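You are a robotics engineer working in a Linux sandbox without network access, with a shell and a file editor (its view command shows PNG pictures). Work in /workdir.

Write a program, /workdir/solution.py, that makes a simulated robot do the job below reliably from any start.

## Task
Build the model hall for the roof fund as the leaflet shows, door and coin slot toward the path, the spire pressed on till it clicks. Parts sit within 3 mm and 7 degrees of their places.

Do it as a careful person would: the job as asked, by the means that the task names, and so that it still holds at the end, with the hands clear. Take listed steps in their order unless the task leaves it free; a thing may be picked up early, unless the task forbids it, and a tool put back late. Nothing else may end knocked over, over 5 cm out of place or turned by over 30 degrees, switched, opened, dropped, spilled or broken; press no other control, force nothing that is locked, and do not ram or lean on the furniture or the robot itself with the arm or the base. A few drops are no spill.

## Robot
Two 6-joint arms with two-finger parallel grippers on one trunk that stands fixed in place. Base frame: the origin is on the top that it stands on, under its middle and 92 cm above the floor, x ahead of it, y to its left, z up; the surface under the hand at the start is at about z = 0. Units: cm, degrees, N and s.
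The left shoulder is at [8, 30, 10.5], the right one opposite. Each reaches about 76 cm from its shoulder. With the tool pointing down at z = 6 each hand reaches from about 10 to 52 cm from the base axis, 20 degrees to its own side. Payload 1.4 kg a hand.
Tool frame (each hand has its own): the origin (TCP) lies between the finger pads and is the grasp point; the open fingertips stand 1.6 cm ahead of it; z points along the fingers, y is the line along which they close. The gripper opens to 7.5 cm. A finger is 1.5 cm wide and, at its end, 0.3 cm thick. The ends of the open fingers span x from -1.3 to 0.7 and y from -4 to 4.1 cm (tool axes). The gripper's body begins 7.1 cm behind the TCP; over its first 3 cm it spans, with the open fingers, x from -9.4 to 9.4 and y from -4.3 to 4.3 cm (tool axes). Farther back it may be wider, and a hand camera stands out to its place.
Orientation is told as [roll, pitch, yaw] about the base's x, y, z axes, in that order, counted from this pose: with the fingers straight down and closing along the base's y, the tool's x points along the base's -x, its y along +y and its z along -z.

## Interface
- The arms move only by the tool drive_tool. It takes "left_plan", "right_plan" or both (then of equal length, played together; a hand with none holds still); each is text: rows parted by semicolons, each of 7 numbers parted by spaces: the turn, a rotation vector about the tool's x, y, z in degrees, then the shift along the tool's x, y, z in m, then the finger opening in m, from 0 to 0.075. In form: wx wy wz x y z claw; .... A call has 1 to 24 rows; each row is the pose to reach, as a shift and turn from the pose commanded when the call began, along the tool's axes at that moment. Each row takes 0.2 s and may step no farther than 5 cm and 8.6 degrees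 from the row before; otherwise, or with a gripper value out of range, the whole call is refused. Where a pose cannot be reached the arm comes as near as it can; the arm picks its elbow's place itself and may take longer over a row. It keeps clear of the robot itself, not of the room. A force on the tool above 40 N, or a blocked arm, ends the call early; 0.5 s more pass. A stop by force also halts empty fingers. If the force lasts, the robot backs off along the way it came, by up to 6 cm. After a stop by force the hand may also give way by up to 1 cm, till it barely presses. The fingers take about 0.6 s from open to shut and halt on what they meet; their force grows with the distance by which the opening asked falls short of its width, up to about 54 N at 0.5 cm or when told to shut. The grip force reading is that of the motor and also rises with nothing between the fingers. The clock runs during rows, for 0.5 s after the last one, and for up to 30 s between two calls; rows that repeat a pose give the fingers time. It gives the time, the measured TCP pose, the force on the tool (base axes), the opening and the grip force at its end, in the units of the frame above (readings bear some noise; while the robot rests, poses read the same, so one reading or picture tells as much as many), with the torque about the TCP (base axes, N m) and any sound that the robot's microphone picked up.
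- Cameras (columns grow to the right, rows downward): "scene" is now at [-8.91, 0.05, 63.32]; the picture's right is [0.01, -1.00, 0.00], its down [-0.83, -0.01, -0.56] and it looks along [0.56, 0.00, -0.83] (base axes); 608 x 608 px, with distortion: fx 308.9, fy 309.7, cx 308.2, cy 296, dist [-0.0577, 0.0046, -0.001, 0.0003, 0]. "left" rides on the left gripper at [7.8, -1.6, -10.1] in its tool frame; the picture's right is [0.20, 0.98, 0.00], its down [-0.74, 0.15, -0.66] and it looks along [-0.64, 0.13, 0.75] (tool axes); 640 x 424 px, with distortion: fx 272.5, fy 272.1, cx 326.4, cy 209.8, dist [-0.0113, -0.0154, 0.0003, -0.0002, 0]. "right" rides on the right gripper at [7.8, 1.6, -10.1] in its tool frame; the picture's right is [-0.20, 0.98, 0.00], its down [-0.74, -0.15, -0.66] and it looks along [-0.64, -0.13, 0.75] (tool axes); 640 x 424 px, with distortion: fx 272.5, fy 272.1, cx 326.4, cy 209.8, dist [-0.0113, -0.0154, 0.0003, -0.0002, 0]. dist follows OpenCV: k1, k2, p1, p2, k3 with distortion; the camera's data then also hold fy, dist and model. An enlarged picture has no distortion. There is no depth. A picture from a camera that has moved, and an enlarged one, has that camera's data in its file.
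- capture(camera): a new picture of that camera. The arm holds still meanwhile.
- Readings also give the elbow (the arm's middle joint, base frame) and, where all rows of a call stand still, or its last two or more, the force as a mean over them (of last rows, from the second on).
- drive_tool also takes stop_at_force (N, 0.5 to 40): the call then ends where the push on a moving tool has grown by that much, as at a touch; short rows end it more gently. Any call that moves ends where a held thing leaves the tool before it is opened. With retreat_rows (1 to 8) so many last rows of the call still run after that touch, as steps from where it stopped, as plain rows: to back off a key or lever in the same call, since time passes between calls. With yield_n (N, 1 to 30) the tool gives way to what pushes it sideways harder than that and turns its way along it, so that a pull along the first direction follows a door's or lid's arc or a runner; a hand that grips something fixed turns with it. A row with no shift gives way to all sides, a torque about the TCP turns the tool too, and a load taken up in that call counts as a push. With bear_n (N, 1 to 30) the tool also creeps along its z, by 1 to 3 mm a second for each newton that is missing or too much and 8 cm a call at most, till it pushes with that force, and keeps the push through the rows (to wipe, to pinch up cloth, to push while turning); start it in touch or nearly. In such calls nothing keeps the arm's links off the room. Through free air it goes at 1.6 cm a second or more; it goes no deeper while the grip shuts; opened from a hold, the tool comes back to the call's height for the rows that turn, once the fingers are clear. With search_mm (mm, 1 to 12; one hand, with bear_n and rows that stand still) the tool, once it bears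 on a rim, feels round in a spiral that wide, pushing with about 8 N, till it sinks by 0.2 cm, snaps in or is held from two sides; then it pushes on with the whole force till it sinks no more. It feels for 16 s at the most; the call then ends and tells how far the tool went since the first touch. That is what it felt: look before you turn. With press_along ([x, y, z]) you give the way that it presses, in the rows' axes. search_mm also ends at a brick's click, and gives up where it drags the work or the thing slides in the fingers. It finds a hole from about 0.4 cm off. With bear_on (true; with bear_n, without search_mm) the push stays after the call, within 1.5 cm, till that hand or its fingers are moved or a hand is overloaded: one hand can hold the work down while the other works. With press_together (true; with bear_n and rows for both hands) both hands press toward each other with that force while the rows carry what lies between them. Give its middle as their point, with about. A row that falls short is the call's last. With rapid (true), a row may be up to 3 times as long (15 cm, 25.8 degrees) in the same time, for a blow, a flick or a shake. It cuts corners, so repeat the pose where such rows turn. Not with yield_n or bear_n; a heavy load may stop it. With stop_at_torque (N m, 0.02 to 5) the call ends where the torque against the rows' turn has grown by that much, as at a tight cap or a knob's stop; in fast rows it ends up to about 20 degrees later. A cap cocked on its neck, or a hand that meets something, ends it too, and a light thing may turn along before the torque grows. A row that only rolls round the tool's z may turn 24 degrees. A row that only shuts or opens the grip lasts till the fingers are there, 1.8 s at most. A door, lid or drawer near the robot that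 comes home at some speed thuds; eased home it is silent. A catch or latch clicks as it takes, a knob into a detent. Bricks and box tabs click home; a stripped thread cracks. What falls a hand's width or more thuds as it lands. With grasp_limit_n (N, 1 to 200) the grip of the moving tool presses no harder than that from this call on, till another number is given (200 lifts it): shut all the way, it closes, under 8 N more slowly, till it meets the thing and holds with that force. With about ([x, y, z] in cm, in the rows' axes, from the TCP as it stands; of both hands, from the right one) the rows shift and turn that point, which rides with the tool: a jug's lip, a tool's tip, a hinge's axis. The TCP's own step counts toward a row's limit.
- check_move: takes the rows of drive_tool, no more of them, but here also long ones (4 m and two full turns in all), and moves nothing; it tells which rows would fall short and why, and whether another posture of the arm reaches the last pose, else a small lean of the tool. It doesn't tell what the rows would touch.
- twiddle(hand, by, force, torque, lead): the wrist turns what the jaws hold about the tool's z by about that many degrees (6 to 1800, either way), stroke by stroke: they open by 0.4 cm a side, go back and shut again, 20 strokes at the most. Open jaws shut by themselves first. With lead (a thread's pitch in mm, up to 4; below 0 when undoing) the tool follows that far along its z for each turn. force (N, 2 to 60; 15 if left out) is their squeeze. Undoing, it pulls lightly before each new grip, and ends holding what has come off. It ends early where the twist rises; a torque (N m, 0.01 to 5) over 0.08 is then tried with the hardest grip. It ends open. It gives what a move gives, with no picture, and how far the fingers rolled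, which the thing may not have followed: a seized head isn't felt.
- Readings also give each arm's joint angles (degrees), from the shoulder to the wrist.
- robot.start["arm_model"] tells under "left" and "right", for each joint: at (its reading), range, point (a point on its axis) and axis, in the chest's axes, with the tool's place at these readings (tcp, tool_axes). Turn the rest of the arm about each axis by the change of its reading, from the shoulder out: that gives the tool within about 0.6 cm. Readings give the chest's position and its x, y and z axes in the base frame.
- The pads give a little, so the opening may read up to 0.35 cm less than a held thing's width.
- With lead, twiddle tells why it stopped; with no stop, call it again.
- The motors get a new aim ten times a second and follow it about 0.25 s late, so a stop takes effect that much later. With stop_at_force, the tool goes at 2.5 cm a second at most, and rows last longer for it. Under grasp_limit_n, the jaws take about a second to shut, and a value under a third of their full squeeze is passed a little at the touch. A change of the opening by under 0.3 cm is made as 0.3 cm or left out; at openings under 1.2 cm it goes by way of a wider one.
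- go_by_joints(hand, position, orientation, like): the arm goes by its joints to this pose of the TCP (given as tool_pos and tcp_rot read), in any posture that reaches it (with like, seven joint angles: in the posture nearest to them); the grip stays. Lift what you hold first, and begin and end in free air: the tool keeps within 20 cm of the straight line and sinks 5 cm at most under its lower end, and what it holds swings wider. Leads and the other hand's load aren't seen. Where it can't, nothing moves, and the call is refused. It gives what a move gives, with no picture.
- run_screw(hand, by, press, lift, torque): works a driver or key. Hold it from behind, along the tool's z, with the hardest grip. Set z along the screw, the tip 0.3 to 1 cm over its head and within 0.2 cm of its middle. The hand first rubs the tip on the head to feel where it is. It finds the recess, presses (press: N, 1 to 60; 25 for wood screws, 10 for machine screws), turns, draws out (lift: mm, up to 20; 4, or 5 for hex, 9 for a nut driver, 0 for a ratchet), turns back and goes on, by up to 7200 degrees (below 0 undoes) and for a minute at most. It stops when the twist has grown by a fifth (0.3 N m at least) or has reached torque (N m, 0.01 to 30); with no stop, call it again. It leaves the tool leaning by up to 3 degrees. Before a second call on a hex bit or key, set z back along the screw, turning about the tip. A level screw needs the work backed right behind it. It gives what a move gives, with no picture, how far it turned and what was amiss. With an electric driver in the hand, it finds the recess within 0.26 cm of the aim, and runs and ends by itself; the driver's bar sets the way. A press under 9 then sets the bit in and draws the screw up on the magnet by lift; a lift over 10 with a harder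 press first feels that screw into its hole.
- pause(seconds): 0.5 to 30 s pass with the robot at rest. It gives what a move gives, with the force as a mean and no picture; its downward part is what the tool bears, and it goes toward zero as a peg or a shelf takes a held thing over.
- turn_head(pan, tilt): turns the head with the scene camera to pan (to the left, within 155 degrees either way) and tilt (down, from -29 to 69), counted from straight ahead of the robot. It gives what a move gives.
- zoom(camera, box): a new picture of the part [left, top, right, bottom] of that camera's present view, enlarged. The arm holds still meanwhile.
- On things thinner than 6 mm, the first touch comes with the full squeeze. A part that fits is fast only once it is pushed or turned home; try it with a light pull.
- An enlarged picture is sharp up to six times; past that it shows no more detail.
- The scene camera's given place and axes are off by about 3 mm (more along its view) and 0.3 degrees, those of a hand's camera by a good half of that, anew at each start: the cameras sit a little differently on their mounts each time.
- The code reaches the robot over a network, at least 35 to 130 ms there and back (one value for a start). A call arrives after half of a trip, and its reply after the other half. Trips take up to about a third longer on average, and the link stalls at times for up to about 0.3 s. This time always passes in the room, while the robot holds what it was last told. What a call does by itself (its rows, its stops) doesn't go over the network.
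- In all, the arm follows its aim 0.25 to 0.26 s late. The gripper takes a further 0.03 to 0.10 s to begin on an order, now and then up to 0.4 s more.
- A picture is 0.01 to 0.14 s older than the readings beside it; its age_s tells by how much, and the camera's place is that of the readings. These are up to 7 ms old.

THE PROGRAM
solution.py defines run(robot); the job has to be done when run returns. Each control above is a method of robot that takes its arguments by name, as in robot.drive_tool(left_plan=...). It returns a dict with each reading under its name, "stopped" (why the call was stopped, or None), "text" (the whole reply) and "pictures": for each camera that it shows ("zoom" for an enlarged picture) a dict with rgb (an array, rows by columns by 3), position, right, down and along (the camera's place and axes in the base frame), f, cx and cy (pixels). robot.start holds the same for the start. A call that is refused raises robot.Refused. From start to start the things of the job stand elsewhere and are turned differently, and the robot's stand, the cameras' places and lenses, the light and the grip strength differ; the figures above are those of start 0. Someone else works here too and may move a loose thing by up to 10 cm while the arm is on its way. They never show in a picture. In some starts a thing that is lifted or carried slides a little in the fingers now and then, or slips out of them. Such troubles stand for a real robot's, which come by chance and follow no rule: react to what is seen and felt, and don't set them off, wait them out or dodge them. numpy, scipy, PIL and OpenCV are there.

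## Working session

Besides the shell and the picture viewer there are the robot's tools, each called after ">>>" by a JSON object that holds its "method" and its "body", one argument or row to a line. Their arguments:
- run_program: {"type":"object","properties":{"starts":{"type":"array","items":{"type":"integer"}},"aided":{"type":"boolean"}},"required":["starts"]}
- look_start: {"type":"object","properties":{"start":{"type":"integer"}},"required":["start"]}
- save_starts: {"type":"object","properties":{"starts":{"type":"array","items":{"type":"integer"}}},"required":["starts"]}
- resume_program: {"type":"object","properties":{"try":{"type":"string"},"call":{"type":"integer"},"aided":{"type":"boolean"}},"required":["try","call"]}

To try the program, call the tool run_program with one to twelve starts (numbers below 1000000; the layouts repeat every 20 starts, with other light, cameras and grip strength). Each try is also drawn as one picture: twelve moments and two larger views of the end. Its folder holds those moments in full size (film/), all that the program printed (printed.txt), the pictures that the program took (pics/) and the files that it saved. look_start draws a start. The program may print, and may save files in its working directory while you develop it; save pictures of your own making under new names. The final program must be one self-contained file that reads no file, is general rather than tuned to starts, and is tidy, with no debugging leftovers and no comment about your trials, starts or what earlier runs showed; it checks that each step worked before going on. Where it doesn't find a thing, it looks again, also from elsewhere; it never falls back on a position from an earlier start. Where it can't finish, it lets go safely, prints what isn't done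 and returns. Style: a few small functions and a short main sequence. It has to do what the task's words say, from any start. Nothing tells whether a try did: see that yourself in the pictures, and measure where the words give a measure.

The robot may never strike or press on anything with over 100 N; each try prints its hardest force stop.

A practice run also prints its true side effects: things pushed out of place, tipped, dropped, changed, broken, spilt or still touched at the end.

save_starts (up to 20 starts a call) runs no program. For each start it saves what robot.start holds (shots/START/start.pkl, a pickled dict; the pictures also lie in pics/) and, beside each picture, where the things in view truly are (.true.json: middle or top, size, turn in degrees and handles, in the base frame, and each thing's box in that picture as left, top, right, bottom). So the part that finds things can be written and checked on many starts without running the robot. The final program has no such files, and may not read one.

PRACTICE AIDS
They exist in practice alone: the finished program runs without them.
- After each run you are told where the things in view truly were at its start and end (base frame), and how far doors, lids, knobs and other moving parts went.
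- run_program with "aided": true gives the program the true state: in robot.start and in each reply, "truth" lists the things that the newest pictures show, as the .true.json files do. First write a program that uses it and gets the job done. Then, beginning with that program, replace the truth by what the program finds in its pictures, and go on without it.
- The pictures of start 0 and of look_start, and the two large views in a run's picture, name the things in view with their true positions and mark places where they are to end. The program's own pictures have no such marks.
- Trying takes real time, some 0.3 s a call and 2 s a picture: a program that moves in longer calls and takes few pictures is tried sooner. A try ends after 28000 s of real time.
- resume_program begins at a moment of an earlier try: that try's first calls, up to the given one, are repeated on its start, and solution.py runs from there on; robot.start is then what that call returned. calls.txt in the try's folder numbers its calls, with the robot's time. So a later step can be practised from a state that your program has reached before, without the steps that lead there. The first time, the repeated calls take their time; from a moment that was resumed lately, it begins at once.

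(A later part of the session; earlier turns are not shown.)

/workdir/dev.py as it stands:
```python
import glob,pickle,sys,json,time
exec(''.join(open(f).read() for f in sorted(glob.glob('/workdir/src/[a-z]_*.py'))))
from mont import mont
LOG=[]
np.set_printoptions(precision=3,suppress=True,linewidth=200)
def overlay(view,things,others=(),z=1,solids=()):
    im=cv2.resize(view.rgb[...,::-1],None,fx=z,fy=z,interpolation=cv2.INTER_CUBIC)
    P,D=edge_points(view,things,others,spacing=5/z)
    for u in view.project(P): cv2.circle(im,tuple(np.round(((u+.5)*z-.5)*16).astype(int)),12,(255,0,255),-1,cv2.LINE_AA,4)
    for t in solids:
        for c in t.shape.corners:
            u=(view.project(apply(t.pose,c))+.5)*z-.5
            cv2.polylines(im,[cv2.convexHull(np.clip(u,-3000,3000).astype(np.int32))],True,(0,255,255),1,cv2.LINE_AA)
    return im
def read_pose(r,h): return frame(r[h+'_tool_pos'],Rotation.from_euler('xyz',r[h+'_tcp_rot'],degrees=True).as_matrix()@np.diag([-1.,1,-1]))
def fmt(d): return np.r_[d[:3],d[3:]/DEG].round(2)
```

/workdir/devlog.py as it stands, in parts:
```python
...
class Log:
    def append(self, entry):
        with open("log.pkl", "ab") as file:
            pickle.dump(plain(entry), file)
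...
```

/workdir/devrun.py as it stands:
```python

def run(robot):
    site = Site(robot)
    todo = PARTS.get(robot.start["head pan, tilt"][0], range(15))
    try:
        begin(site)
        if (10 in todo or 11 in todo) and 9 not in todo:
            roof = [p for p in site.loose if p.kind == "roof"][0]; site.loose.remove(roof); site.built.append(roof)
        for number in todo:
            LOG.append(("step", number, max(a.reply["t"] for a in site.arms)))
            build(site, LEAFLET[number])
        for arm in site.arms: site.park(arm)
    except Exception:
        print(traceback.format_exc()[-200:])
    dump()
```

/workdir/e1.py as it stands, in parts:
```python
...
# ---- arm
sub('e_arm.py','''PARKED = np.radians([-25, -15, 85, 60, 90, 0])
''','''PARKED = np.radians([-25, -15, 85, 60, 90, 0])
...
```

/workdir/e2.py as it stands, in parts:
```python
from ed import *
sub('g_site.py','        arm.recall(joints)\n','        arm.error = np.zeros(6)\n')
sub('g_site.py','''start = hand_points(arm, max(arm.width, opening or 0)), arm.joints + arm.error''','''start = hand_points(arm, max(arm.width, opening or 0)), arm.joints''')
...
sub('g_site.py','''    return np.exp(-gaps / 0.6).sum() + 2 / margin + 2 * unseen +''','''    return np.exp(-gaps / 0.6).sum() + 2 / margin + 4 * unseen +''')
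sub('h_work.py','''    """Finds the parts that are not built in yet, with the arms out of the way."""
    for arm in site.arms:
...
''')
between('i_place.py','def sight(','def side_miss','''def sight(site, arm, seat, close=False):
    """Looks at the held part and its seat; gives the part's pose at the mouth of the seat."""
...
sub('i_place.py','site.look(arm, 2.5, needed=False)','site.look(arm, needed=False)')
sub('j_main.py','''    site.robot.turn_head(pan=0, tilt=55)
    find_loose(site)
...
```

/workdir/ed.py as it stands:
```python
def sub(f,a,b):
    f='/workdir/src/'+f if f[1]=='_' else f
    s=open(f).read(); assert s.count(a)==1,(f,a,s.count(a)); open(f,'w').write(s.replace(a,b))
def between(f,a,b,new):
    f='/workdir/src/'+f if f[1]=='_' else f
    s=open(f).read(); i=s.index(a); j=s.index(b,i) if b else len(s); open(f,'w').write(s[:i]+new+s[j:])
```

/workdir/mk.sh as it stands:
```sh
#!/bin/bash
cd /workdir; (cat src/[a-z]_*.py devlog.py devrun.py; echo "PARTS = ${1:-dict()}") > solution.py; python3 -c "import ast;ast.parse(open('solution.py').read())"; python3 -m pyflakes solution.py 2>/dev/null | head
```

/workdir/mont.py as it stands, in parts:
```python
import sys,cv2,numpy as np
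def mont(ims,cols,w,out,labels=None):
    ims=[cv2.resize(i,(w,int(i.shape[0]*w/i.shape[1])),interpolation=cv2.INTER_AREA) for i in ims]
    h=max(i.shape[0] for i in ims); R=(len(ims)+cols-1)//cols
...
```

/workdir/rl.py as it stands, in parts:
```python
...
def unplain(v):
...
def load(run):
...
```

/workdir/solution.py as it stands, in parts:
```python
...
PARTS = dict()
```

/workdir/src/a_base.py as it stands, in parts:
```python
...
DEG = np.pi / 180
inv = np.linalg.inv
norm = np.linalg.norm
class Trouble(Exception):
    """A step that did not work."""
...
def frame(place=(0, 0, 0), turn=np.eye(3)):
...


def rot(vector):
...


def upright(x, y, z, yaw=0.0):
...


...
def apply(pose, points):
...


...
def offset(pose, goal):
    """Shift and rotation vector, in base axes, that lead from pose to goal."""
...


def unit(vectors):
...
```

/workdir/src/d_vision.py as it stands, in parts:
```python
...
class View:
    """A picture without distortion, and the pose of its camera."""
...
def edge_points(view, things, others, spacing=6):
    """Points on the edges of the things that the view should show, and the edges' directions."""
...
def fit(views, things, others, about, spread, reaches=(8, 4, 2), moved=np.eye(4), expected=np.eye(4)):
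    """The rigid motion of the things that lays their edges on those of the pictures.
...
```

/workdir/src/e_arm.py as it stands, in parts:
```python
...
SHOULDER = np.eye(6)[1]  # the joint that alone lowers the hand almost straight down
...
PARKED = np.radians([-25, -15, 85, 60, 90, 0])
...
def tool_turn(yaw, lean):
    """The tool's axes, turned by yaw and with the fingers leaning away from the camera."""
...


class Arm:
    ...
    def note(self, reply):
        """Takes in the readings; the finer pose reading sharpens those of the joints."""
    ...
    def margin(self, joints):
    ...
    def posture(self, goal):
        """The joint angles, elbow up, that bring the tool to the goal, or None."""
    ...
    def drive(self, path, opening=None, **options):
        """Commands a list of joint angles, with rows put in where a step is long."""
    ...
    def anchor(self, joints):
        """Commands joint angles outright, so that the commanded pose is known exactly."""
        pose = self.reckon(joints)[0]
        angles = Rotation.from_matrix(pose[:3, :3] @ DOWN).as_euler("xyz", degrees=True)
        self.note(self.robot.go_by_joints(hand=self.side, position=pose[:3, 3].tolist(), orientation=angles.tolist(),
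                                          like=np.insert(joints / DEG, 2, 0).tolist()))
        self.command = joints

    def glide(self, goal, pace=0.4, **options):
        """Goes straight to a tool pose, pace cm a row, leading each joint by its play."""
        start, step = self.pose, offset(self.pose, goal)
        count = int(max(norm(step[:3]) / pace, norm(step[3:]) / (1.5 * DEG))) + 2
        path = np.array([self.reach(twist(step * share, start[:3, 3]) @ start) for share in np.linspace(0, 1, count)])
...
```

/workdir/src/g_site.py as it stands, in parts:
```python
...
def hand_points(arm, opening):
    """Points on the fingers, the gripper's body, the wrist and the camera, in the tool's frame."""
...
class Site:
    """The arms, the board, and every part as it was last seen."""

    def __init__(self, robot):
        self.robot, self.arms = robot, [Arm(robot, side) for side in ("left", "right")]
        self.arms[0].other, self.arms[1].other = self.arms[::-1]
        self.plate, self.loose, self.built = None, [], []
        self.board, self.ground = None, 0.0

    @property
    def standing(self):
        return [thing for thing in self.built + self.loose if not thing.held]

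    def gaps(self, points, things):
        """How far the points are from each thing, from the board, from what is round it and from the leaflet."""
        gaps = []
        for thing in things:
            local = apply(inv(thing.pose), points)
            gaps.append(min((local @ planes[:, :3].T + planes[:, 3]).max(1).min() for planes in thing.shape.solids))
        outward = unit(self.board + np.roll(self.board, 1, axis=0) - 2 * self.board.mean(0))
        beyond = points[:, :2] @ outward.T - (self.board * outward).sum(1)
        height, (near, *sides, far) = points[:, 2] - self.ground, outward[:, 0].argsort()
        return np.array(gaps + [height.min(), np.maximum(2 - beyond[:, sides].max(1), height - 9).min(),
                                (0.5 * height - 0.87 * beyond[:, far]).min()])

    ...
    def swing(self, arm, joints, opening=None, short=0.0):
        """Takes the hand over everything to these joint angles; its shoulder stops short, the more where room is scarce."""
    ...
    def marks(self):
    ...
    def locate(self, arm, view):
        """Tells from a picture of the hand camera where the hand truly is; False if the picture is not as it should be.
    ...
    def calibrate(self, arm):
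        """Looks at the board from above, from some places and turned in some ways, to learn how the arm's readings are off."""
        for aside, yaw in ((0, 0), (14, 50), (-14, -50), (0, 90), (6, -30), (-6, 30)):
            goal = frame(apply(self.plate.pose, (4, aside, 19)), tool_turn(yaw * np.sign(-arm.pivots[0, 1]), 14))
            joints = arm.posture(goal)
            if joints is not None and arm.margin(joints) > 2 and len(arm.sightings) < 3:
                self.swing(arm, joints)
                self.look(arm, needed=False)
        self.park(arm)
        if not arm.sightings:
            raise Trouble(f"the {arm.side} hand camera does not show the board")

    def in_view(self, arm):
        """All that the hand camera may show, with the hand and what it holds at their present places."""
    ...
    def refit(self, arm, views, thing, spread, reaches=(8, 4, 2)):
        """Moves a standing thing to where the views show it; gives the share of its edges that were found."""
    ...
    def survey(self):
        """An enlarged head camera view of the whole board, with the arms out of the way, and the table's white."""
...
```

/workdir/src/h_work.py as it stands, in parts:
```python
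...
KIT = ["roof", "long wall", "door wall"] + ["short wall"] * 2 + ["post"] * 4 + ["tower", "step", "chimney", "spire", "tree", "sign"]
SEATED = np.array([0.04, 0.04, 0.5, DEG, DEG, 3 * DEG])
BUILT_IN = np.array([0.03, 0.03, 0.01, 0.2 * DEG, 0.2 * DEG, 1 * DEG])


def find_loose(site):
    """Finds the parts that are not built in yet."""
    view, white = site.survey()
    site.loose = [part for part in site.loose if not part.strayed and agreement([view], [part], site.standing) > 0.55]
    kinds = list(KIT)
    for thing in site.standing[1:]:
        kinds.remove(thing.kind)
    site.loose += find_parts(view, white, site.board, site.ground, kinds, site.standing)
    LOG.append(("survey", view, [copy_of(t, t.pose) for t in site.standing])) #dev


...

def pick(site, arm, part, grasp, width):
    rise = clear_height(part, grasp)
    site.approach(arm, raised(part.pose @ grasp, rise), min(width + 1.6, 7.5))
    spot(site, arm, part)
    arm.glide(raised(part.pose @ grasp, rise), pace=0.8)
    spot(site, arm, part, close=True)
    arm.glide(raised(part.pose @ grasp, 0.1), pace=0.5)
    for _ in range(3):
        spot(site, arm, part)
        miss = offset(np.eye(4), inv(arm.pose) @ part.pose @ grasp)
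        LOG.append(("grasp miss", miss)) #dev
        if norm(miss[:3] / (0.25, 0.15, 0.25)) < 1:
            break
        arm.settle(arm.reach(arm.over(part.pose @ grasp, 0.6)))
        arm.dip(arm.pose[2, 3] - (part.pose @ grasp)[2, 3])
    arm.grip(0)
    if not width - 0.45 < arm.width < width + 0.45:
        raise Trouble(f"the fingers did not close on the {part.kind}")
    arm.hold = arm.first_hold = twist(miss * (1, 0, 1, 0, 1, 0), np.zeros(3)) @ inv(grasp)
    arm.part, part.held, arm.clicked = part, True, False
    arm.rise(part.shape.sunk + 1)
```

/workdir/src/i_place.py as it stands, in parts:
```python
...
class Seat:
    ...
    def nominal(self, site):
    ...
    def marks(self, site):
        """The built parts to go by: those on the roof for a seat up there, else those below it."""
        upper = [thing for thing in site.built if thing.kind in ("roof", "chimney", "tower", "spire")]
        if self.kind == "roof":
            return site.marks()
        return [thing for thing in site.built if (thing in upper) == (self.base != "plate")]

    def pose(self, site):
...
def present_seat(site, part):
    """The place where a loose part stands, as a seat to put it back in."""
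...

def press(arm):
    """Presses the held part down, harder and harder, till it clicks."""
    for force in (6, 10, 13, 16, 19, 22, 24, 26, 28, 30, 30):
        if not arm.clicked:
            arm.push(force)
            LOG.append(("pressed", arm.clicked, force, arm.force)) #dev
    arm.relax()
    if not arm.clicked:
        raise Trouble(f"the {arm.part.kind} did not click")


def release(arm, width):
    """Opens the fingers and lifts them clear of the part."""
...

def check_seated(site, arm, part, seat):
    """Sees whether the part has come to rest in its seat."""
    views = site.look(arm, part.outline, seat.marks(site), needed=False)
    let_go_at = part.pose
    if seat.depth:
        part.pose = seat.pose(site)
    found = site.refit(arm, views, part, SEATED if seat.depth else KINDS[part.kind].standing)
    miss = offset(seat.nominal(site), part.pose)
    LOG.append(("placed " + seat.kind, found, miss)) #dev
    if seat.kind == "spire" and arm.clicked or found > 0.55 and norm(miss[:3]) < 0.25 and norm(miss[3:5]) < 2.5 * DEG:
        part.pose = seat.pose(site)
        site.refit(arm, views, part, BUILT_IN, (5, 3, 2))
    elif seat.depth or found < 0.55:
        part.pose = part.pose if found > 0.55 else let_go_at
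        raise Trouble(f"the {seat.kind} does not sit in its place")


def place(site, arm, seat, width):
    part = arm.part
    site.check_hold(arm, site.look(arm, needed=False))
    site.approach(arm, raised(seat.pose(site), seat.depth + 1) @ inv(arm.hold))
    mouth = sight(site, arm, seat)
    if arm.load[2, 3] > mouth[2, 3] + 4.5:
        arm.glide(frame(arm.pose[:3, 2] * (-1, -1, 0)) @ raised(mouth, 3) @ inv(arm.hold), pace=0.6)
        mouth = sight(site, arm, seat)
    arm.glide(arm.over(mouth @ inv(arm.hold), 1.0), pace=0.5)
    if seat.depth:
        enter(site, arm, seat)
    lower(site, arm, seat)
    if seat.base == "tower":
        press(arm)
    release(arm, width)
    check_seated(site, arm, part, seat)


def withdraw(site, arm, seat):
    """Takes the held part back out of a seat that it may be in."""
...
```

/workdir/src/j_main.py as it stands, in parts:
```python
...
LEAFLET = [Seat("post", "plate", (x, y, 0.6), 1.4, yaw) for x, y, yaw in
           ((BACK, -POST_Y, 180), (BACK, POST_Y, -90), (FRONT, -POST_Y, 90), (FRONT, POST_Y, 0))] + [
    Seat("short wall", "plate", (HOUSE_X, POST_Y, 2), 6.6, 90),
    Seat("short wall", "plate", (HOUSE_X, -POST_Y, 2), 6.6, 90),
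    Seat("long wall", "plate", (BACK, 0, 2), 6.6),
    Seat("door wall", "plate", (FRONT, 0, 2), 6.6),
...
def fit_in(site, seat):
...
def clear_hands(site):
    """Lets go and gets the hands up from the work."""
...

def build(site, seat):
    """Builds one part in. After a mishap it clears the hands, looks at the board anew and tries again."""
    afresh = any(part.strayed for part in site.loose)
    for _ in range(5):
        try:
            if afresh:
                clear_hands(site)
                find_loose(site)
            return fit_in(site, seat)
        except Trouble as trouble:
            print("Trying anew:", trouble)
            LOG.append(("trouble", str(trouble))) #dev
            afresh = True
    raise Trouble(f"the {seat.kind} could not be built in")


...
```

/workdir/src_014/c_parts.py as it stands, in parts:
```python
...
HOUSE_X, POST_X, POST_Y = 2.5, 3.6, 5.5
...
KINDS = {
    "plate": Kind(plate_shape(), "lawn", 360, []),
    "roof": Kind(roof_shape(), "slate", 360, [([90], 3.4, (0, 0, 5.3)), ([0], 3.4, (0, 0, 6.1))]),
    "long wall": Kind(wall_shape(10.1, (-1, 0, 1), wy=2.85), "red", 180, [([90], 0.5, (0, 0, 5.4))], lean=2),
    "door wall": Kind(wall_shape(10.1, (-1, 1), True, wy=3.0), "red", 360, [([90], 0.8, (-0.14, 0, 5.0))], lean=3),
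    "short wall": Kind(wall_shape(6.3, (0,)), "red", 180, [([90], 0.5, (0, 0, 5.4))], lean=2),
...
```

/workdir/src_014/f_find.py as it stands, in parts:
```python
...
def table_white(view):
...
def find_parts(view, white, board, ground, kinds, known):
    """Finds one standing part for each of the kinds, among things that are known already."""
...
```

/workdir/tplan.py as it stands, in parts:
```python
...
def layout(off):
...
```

```bash
cd /workdir; python3 - <<'E'
from ed import *
sub('g_site.py','(4, aside, 19)','(-5, aside, 16)')
E
cat > t5.py <<'E'
from rl import *
import dev,tplan
for off in [(0,0),(0,-10),(-5,10)]:
    S=tplan.layout(np.array(off))
    for arm in S.arms:
        r=[]
        for aside,yaw in ((0, 0), (14, 50), (-14, -50), (0, 90), (6, -30), (-6, 30)):
            q=arm.posture(frame(apply(S.plate.pose, (-5, aside, 16)), tool_turn(yaw * np.sign(-arm.pivots[0, 1]), 14)))
            r.append(None if q is None else (round(arm.margin(q)),(q/DEG).round().astype(int)[[0,3,5]].tolist()))
        print(off,arm.side,r)
st=int(sys.argv[1]); L=load(f'014_start{st}')
class R: start=pickle.load(open(f'shots/{st}/start.pkl','rb'))
S=Site(R); last=None; n=0; T0=time.time()
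for i,e in enumerate(L):
    if e[0]=='look' and e[2]['view']['f']<300:
        e=unplain(e); v,TH=e[2],e[3]; arm=S.arms[e[1]=='right']; hand=TH[-1]
        near=last is not None and norm(last-e[5])<.3
        arm.joints=e[5]; arm.width=L[i][3][-1]['thing'][3]; last=e[5]
        if not near: arm.error=np.zeros(6)
        elif i%3: continue
        S.built=[t for t in TH[:-1] if not t.held]; S.loose=[t for t in TH[:-1] if t.held]
        arm.part=S.loose[0] if S.loose else None
        if arm.part: arm.hold=inv(hand.pose)@arm.part.pose
        t=time.time(); ok=S.locate(arm,v); l=dev.LOG[-1]; n+=1
        d=fmt(offset(hand.pose,arm.pose))
        if n<7 or l[1]<.8 or norm(d[:3])>.15: print(i,e[1][0],'was %.2f now %.2f'%(e[4],l[1]),ok,'res',fmt(l[2]),'sd',fmt(l[3])[[0,2,3,5]],'vs old',d,'%.1fs'%(time.time()-t))
print(n,time.time()-T0)
for a in S.arms: print(len(a.sightings),(a.fault[:6]/DEG).round(1),fmt(a.fault[6:12]),fmt(a.fault[12:]))
E
python3 t5.py 4 | cut -c1-220; python3 t5.py 9 | tail -n +7 | cut -c1-220
```

```text
(0, 0) left [(7, [53, 81, 52]), (10, [31, 78, -19]), None, (10, [54, 78, -35]), (2, [45, 86, 75]), (8, [59, 80, 28])]
(0, 0) right [(-3, [62, 91, 62]), None, (-4, [49, 92, 99]), (4, [63, 84, -27]), None, (10, [58, 78, 27])]
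(0, -10) left [(-3, [62, 91, 61]), (13, [49, 75, -1]), None, (5, [62, 83, -27]), (-3, [57, 91, 87]), None]
(0, -10) right [(7, [54, 81, 53]), (-4, [65, 92, 14]), (0, [31, 88, 81]), (10, [54, 78, -35]), (-6, [59, 94, 89]), (13, [46, 75, 16])]
(-5, 10) left [(6, [48, 82, 47]), (0, [4, 88, -45]), (-9, [65, 97, 115]), (7, [49, 81, -41]), (0, [33, 88, 62]), (11, [57, 77, 26])]
(-5, 10) right [None, None, (-11, [67, 99, 117]), None, None, (-2, [71, 90, 40])]
22 l was 0.82 now 0.91 True res [ 2.4  -1.86  0.64  7.5  -2.54  3.53] sd [1.35 1.36 3.26 4.33] vs old [ 0.02  0.09 -0.19 -1.35  0.6   0.29] 2.0s
36 l was 0.90 now 0.90 True res [-0.01  0.17 -0.11  0.46 -0.47  0.23] sd [0.17 0.17 0.58 0.52] vs old [ 0.01 -0.    0.    0.01  0.04 -0.01] 0.1s
51 l was 0.91 now 0.91 True res [ 0.05  0.06 -0.02  0.18 -0.39  0.08] sd [0.16 0.16 0.52 0.51] vs old [ 0.01  0.    0.   -0.    0.05 -0.01] 0.1s
66 l was 0.90 now 0.90 True res [ 0.05  0.03 -0.06  0.23 -0.39  0.11] sd [0.16 0.16 0.53 0.51] vs old [ 0.01  0.    0.   -0.01  0.05 -0.01] 0.1s
81 l was 0.90 now 0.90 True res [ 0.07  0.02  0.    0.21 -0.37 -0.01] sd [0.16 0.16 0.52 0.51] vs old [ 0.01  0.    0.   -0.01  0.05 -0.01] 0.1s
5 2.2841055393218994
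1 [ 2.5 -1.8 -0.2 -5.  -0.4  6.4] [-0.2  -0.11  0.13 -0.58  0.51 -0.1 ] [-0.85  0.29 -0.53 -0.15 -0.13  0.07]
0 [0. 0. 0. 0. 0. 0.] [0. 0. 0. 0. 0. 0.] [0. 0. 0. 0. 0. 0.]
22 l was 0.92 now 0.92 True res [ 0.13  0.44  0.15 -2.26 -0.82 -2.41] sd [1.32 1.31 3.32 4.33] vs old [-0.  0.  0. -0. -0. -0.] 1.5s
49 l was 0.95 now 0.95 True res [ 0.52  0.3   0.29 -0.53  0.08 -0.51] sd [0.52 0.2  1.2  0.52] vs old [ 0. -0. -0.  0. -0.  0.] 0.7s
75 l was 0.98 now 0.92 True res [ 0.2  -0.11  0.05  0.08  0.1   0.03] sd [0.16 0.15 0.49 0.43] vs old [ 0.01  0.02 -0.02 -0.03  0.05 -0.02] 0.1s
81 l was 0.97 now 0.90 True res [ 0.07  0.04  0.13 -0.14  0.   -0.06] sd [0.16 0.15 0.49 0.43] vs old [ 0.02  0.   -0.03  0.05  0.13  0.02] 0.1s
87 l was 0.90 now 0.90 True res [ 0.02 -0.01  0.06  0.12  0.04 -0.13] sd [0.16 0.14 0.49 0.43] vs old [ 0. -0. -0. -0.  0.  0.] 0.1s
93 l was 0.94 now 0.93 True res [ 0.06  0.    0.1  -0.1   0.1  -0.07] sd [0.16 0.14 0.49 0.43] vs old [-0.01  0.   -0.01  0.01 -0.05 -0.01] 0.1s
881 l was 0.87 now 0.87 True res [ 0.    0.06  0.03 -0.2   0.06  0.01] sd [0.12 0.11 0.36 0.36] vs old [-0.31  0.35 -0.07  0.3   2.19  1.51] 0.1s
885 l was 0.88 now 0.89 True res [-0.05  0.04  0.01 -0.13 -0.05 -0.09] sd [0.12 0.11 0.36 0.36] vs old [-0.28  0.33 -0.03  0.2   1.93  1.17] 0.1s
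897 l was 0.89 now 0.90 True res [-0.04  0.03  0.03 -0.06 -0.03  0.05] sd [0.12 0.11 0.36 0.36] vs old [-0.26  0.31 -0.02 -0.08  1.66  0.74] 0.1s
942 l was 0.90 now 0.89 True res [-0.01 -0.01  0.    0.07 -0.02  0.05] sd [0.12 0.11 0.36 0.36] vs old [-0.39  0.24  0.06 -0.09  0.98  0.69] 0.1s
981 l was 0.90 now 0.91 True res [-0.06 -0.    0.04  0.05  0.05  0.1 ] sd [0.12 0.11 0.36 0.36] vs old [-0.5   0.25  0.03  0.24  0.9   1.25] 0.1s
993 l was 0.86 now 0.86 True res [-0.02  0.01 -0.    0.04 -0.1   0.05] sd [0.12 0.11 0.36 0.36] vs old [-0.49  0.19  0.04  0.29  1.19  1.43] 0.1s
1002 l was 0.94 now 0.90 True res [-0.05  0.01  0.01  0.03 -0.12  0.11] sd [0.12 0.11 0.36 0.36] vs old [-0.15 -0.14 -0.06 -0.11 -0.42  0.09] 0.1s
1212 l was 0.79 now 0.79 True res [ 0.08  0.01 -0.06  0.07 -0.08  0.23] sd [0.12 0.12 0.4  0.36] vs old [ 0.01 -0.01  0.01  0.08 -0.01 -0.09] 0.5s
1218 l was 0.61 now 0.63 True res [-0.07  0.05 -0.05  0.02 -0.04  0.03] sd [0.12 0.12 0.4  0.36] vs old [ 0.08 -0.11 -0.05  0.13  0.01 -0.28] 0.4s
1342 l was 0.81 now 0.80 True res [-0.19 -0.1  -0.05  0.27 -0.17 -0.22] sd [0.12 0.12 0.37 0.36] vs old [ 0.04 -0.02 -0.03 -0.08  0.32 -0.15] 0.4s
87 11.9067542552948
35 [ 0.   0.6 -0.2  1.6  0.1 -2.6] [-0.3  -0.11 -0.2   0.    0.02  0.08] [ 0.47  0.07 -0.    0.13 -0.88 -0.1 ]
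4 [-1.   0.9 -0.2  1.9 -1.8  3.8] [ 0.23  0.08 -0.1  -0.15  0.02  0.05] [ 0.17 -0.49  0.29 -0.15 -0.08 -0.03]
```

```bash
cd /workdir; python3 - <<'E'
from ed import *
between('g_site.py','        for aside, yaw in ((0, 0)','                self.swing(arm, joints)\n                self.look','''        toward = unit((self.plate.pose[:3, 3] - arm.pivots[0]) * (1, 1, 0))
        across = np.cross((0, 0, 1), toward)
        for ahead, aside, roll in ((-7, 0, 0), (-3, 8, 60), (-12, -6, -60), (6, 0, 100)):
            place = self.plate.pose[:3, 3] + ahead * toward + aside * across + (0, 0, 16)
            heading = np.arctan2(*(place - arm.pivots[0])[1::-1]) / DEG
            joints = arm.posture(frame(place, tool_turn(heading, 16) @ rot((0, 0, roll * DEG))))
            if joints is not None and arm.margin(joints) > 2:
''')
sub('t5.py',"""        for aside,yaw in ((0, 0), (14, 50), (-14, -50), (0, 90), (6, -30), (-6, 30)):
            q=arm.posture(frame(apply(S.plate.pose, (-5, aside, 16)), tool_turn(yaw * np.sign(-arm.pivots[0, 1]), 14)))
            r.append(None if q is None else (round(arm.margin(q)),(q/DEG).round().astype(int)[[0,3,5]].tolist()))
""","""        S.swing=lambda arm,q:setattr(arm,'joints',q); S.park=lambda a:0; arm.sightings=[1]
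        def look(arm,needed):
            v=View(S.robot.start['pictures'][arm.side]); v.pose=arm.pose@arm.mount
            r.append(((arm.joints/DEG).round().astype(int).tolist(),len(edge_points(v,S.marks(),S.in_view(arm))[0]),round(float(S.gaps(apply(arm.pose,hand_points(arm,7.5)),S.standing).min()),1)))
        S.look=look; S.calibrate(arm)
""")
sub('t5.py',"st=int(sys.argv[1])","st=int(sys.argv[1]) if len(sys.argv)>1 else exit()")
E
python3 t5.py; python3 tplan.py "[(0,0),(0,-10),(-5,10)]" 8 15 2>&1 | cut -c1-120
```

```text
(0, 0) left [([47, -4, 96, 73, 90, 0], 707, 7.7), ([40, 2, 90, 71, 92, -53], 437, 6.9), ([51, -17, 107, 74, 87, 50], 691, 6.9), ([54, 14, 79, 71, 92, -93], 623, 7.4)]
(0, 0) right [([57, 14, 76, 74, 90, 0], 659, 6.2), ([62, 21, 68, 75, 88, 54], 779, 8.8), ([53, 0, 93, 71, 92, -53], 546, 5.3), ([51, 36, 47, 81, 88, 94], 569, 8.9)]
(0, -10) left [([56, 13, 77, 74, 90, 0], 611, 7.7), ([50, 20, 69, 75, 92, -54], 491, 6.9), ([60, -1, 94, 71, 88, 53], 699, 6.9), ([62, 35, 49, 81, 92, -94], 616, 7.4)]
(0, -10) right [([47, -4, 95, 73, 90, 0], 705, 6.2), ([54, 3, 90, 71, 88, 53], 807, 8.7), ([43, -17, 107, 74, 93, -50], 600, 5.3), ([40, 14, 79, 71, 88, 93], 477, 8.9)]
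(-5, 10) left [([39, -26, 111, 79, 90, 0], 792, 7.7), ([29, -19, 108, 75, 93, -49], 426, 6.9), ([47, -37, 117, 85, 85, 41], 677, 8.2), ([49, -9, 103, 70, 93, -90], 610, 7.4)]
(-5, 10) right [([68, 32, 50, 82, 90, 0], 502, 6.2), ([65, 14, 77, 73, 92, -54], 562, 5.3)]
(0, 0)
   step       2.36 left lean 12 yaw -0->-0 [60. 95. 24.] [55. 99. 49.] 1.0s
   roof       2.45 right lean 28 yaw -0->-0 [ 41. 101.  21.] [ 77. 114.  55.] 0.9s
   chimney    2.45 left lean 24 yaw -90->-90 [ 63.  66. -78.] [ 75.  73. -44.] 1.4s
   tower      2.50 left lean 24 yaw 90->-0 [ 69. 114.  93.] [ 74. 107.  45.] 1.3s
   spire      3.49 left lean 28 yaw 90->-60 [ 73. 117. 104.] [ 67.  82. -16.] 6.2s
   tree       4.98 right lean 28 yaw -0->-0 [ 38. 100.  20.] [ 67. 117.  70.] 7.6s
   sign       4.92 right lean 28 yaw -0->-0 [ 47. 104.  28.] [ 52. 115.  62.] 1.6s
(0, -10)
   step       2.63 right lean 20 yaw -0->-0 [ 62. 103.  38.] [ 50. 106.  52.] 1.2s
   roof       1.60 right lean 20 yaw -0->-0 [49. 93.  7.] [ 73. 104.  45.] 0.6s
   chimney    3.09 right lean 36 yaw 90->-0 [ 56.  63. -45.] [ 55. 113.  37.] 1.6s
   tower      3.68 left lean 28 yaw -0->-90 [32. 96. 12.] [ 72.  72. -37.] 1.6s
   spire      4.19 left lean 32 yaw 60->-60 [ 64. 122.  87.] [63. 86. -6.] 7.5s
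   tree       4.73 right lean 28 yaw -0->-0 [38. 88. -5.] [ 54. 116.  64.] 9.1s
   sign       4.76 right lean 28 yaw -0->-0 [48. 86. -7.] [ 48. 112.  51.] 1.6s
(-5, 10)
   step       2.02 left lean 12 yaw -0->-0 [50. 93. 14.] [54. 98. 42.] 1.0s
   roof       1.67 left lean 20 yaw -0->-0 [ 71. 105.  46.] [ 70. 102.  36.] 0.7s
   chimney    1.90 left lean 20 yaw -90->-0 [ 64.  70. -92.] [ 72. 103.  41.] 1.3s
   tower      2.02 left lean 24 yaw 90->-0 [ 57. 113.  76.] [ 72. 105.  37.] 1.0s
   spire      2.97 left lean 24 yaw 90->-30 [ 58. 114.  86.] [72. 93.  6.] 4.9s
   tree       4.53 left lean 28 yaw -120->-0 [ 58.  66. -56.] [ 59. 109.  41.] 10.9s
   sign       4.31 right lean -8 yaw 180->180 [  62.   98. -108.] [ 68.  98. -99.] 1.8s
```

```bash
cd /workdir; cat > e3.py <<'E'
from ed import *
sub('e_arm.py','''        self.note(self.robot.go_by_joints(hand=self.side, position=pose[:3, 3].tolist(), orientation=angles.tolist(),
                                          like=np.insert(joints / DEG, 2, 0).tolist()))
        self.command = joints
''','''        try:
            self.note(self.robot.go_by_joints(hand=self.side, position=pose[:3, 3].tolist(), orientation=angles.tolist(),
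                                              like=np.insert(joints / DEG, 2, 0).tolist()))
            self.command = joints
        except self.robot.Refused:
            LOG.append(("trouble", "anchor refused")) #dev
            self.drive([joints])
''')
sub('g_site.py','''    def gaps(self''','''    @property
    def on_top(self):
        """The roof and what is built on it."""
        return [thing for thing in self.built if thing.kind in ("roof", "chimney", "tower", "spire")]

    def gaps(self''')
sub('i_place.py','''        upper = [thing for thing in site.built if thing.kind in ("roof", "chimney", "tower", "spire")]
''','')
sub('i_place.py','(thing in upper) ==','(thing in site.on_top) ==')
between('h_work.py','def find_loose','    site.loose = [part','''def take_stock(site):
    """Sees by the head camera how the roof sits within its play, and finds the parts that are not built in yet."""
    view, white = site.survey()
    if site.on_top:
        motion, found = fit([view], site.on_top, site.standing, site.on_top[0].pose, ON_SEAT, (5, 3, 2))
        LOG.append(("roof", found, offset(site.plate.pose @ upright(HOUSE_X, 0, 7.8), motion @ site.on_top[0].pose), offset(site.on_top[0].pose, motion @ site.on_top[0].pose))) #dev
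        for thing in site.on_top if found > 0.6 else []:
            thing.pose = motion @ thing.pose
''')
sub('h_work.py','BUILT_IN = ','ON_SEAT = np.array([0.2, 0.2, 0.01, 0.2 * DEG, 0.2 * DEG, 1.5 * DEG])\nBUILT_IN = ')
between('i_place.py','def check_seated','def place(','''def check_seated(site, arm, part, seat):
    """Sees whether the part has come to rest in its seat: by the hand camera and, if that leaves doubt, by the head camera."""
    views = site.look(arm, part.outline, seat.marks(site), needed=False)
    let_go_at = part.pose
    if seat.depth:
        part.pose = seat.pose(site)
    found = site.refit(arm, views, part, SEATED if seat.depth else KINDS[part.kind].standing)
    miss, seen_at = offset(seat.nominal(site), part.pose), part.pose if found > 0.55 else let_go_at
    LOG.append(("placed " + seat.kind, found, miss)) #dev
    if found > 0.55 and not seat.depth:
        return
    if arm.clicked or found > 0.55 and norm(miss[:3]) < 0.25 and norm(miss[3:5]) < 2.5 * DEG:
        part.pose = seat.pose(site)
        site.refit(arm, views, part, BUILT_IN, (5, 3, 2))
        return
    part.pose = seat.pose(site)
    motion, found = fit([site.survey()[0]], [part], site.standing, part.pose, ON_SEAT, (6, 3, 2))
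    miss = offset(part.pose, motion @ part.pose)
    LOG.append(("placed (head) " + seat.kind, found, miss)) #dev
    if found < 0.6 or norm(miss[:3]) > 0.2:
        part.pose = seen_at
        raise Trouble(f"the {seat.kind} does not sit in its place")


''')
sub('i_place.py','''        press(arm)
    release(arm, width)
''','''        press(arm)
    arm.clicked &= seat.base == "tower"
    release(arm, width)
''')
sub('j_main.py','''    pick(site, arm, part, grasp, width)
    origin = present_seat(site, part)
''','''    pick(site, arm, part, grasp, width)
    origin = present_seat(site, part)
    if seat.in_grooves and norm(part.pose[:2, 3] - seat.pose(site)[:2, 3]) < 1:
        withdraw(site, arm, seat)
''')
between('j_main.py','def build(',None,'''def build(site, seat, afresh):
    """Builds one part in. After a mishap it clears the hands, looks at the board anew and tries again."""
    for _ in range(5):
        try:
            if afresh or any(part.strayed for part in site.loose):
                clear_hands(site)
                take_stock(site)
            return fit_in(site, seat)
        except Trouble as trouble:
            print("Trying anew:", trouble)
            LOG.append(("trouble", str(trouble))) #dev
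            afresh = True
    raise Trouble(f"the {seat.kind} could not be built in")


def begin(site):
    for arm in site.arms:
        arm.anchor(arm.joints - SHOULDER * 20 * DEG)
        arm.anchor(PARKED)
    site.robot.turn_head(pan=0, tilt=55)
    take_stock(site)
    for arm in site.arms:
        site.calibrate(arm)
''')
open('devrun.py','w').write('''
def run(robot):
    site = Site(robot)
    todo = PARTS.get(robot.start["head pan, tilt"][0], range(15))
    try:
        begin(site)
        for number in todo:
            LOG.append(("step", number, max(a.reply["t"] for a in site.arms), time.process_time()))
            build(site, LEAFLET[number], number > 0 and LEAFLET[number].base != LEAFLET[number - 1].base)
        take_stock(site)
    except Exception:
        print(traceback.format_exc()[-200:])
        LOG.append(("trouble", traceback.format_exc()))
''')
E
python3 e3.py; grep -n find_loose src/*.py; ./mk.sh; cat > sm.py <<'E'
from rl import *
def summary(run,full=False):
    L=load(run); out=['== '+run]; n=0; pushes=[]; hold=None
    for i,e in enumerate(L):
        k=e[0]
        if k=='step': out.append('%d S%d t=%.0f'%(i,e[1],e[2])); cpu=e[3]
        elif k=='drive':
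            n+=len(e[2])==18
            if e[6]: out.append('   %d STOP %s'%(i,e[6][:110]))
        elif k=='grasp miss': n=0; hold=None
        elif k=='refit' and e[1].startswith('held'):
            if hold is not None and (norm(e[4][:3]-hold[:3])>.15 or norm(e[4][3:]-hold[3:])>2*DEG): out.append('   %d SLID %s %.2f %s'%(i,e[1],e[3],fmt(e[4]-hold)))
            hold=e[4]
        elif k=='pushed': pushes.append(round(float(e[2]),2))
        elif k=='entered':
            if pushes or e[1][2]>-.3 or full: out[-1]+=' | ent%d %s n%d %s'%(i,fmt(e[1])[:3],n,pushes)
            pushes=[]
        elif k=='lowered' and (full or e[2]>1): out[-1]+=' low%.2f'%e[1][2]
        elif k.startswith('placed'): out[-1]+=' | %s %.2f %s'%(k[7:],e[1],fmt(e[2])[:3])
        elif k=='trouble': out.append('   %d TROUBLE %s'%(i,e[1][-160:]))
        elif k.startswith('strayed'): out[-1]+=' %s@%d'%(k,i)
        elif k=='located' and e[1]<.6: out[-1]+=' loc%d:%.2f'%(i,e[1])
        elif k=='roof': out[-1]+=' | ROOF %.2f %s'%(e[1],fmt(e[2])[[0,1,5]])
        elif k=='pressed' and e[1]: out[-1]+=' click@%d'%e[2]
    print('\n'.join(o for o in out if full or len(o.split('|'))>2 or not ' S' in o[:7] or any(w in o for w in('loc','stray','low','ROOF','click','SLID','STOP'))),'\n   cpu',round(cpu),out[-1][:20])
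if __name__=='__main__':
    for r in sys.argv[2:]: summary(sys.argv[1]+'_start'+r.rstrip('f'),r.endswith('f'))
E
python3 tplan.py "[(0,0)]" 0 1
```

```text
(0, 0)
   post       2.28 right lean 16 yaw -0->90 [ 56. 100.  39.] [ 64.  79. -44.] 20.1s
   post       3.16 right lean 16 yaw -0->90 [ 64. 101.  45.] [ 64.  79. -44.] 21.2s
```

```bash
cd /workdir; cat > t6.py <<'E'
import resource
from rl import *
m=lambda s:print(s,resource.getrusage(0).ru_maxrss//1024)
m('import')
L=load('014_start4'); e=unplain([e for e in L if e[0]=='survey'][0]); del L; v=e[1]; m('load'); print(v.size,v.f)
white=table_white(v); m('white'); T=e[2]
board=np.array([[19.2,36.6],[19.2,-25.9],[53,-25.9],[53,36.6]])+(0,5)
t=time.time(); F=find_parts(v,white,board,T[0].pose[2,3],KIT,T[:1]); m('find'); print(len(F),time.time()-t)
E
python3 t6.py; free -m
```

```text
import 86
load 118
[1329  608] 1313.4
white 135
find 237
15 9.176907539367676
               total        used        free      shared  buff/cache   available
Mem:            3984         338        3371          13         498        3646
Swap:              0           0           0
```

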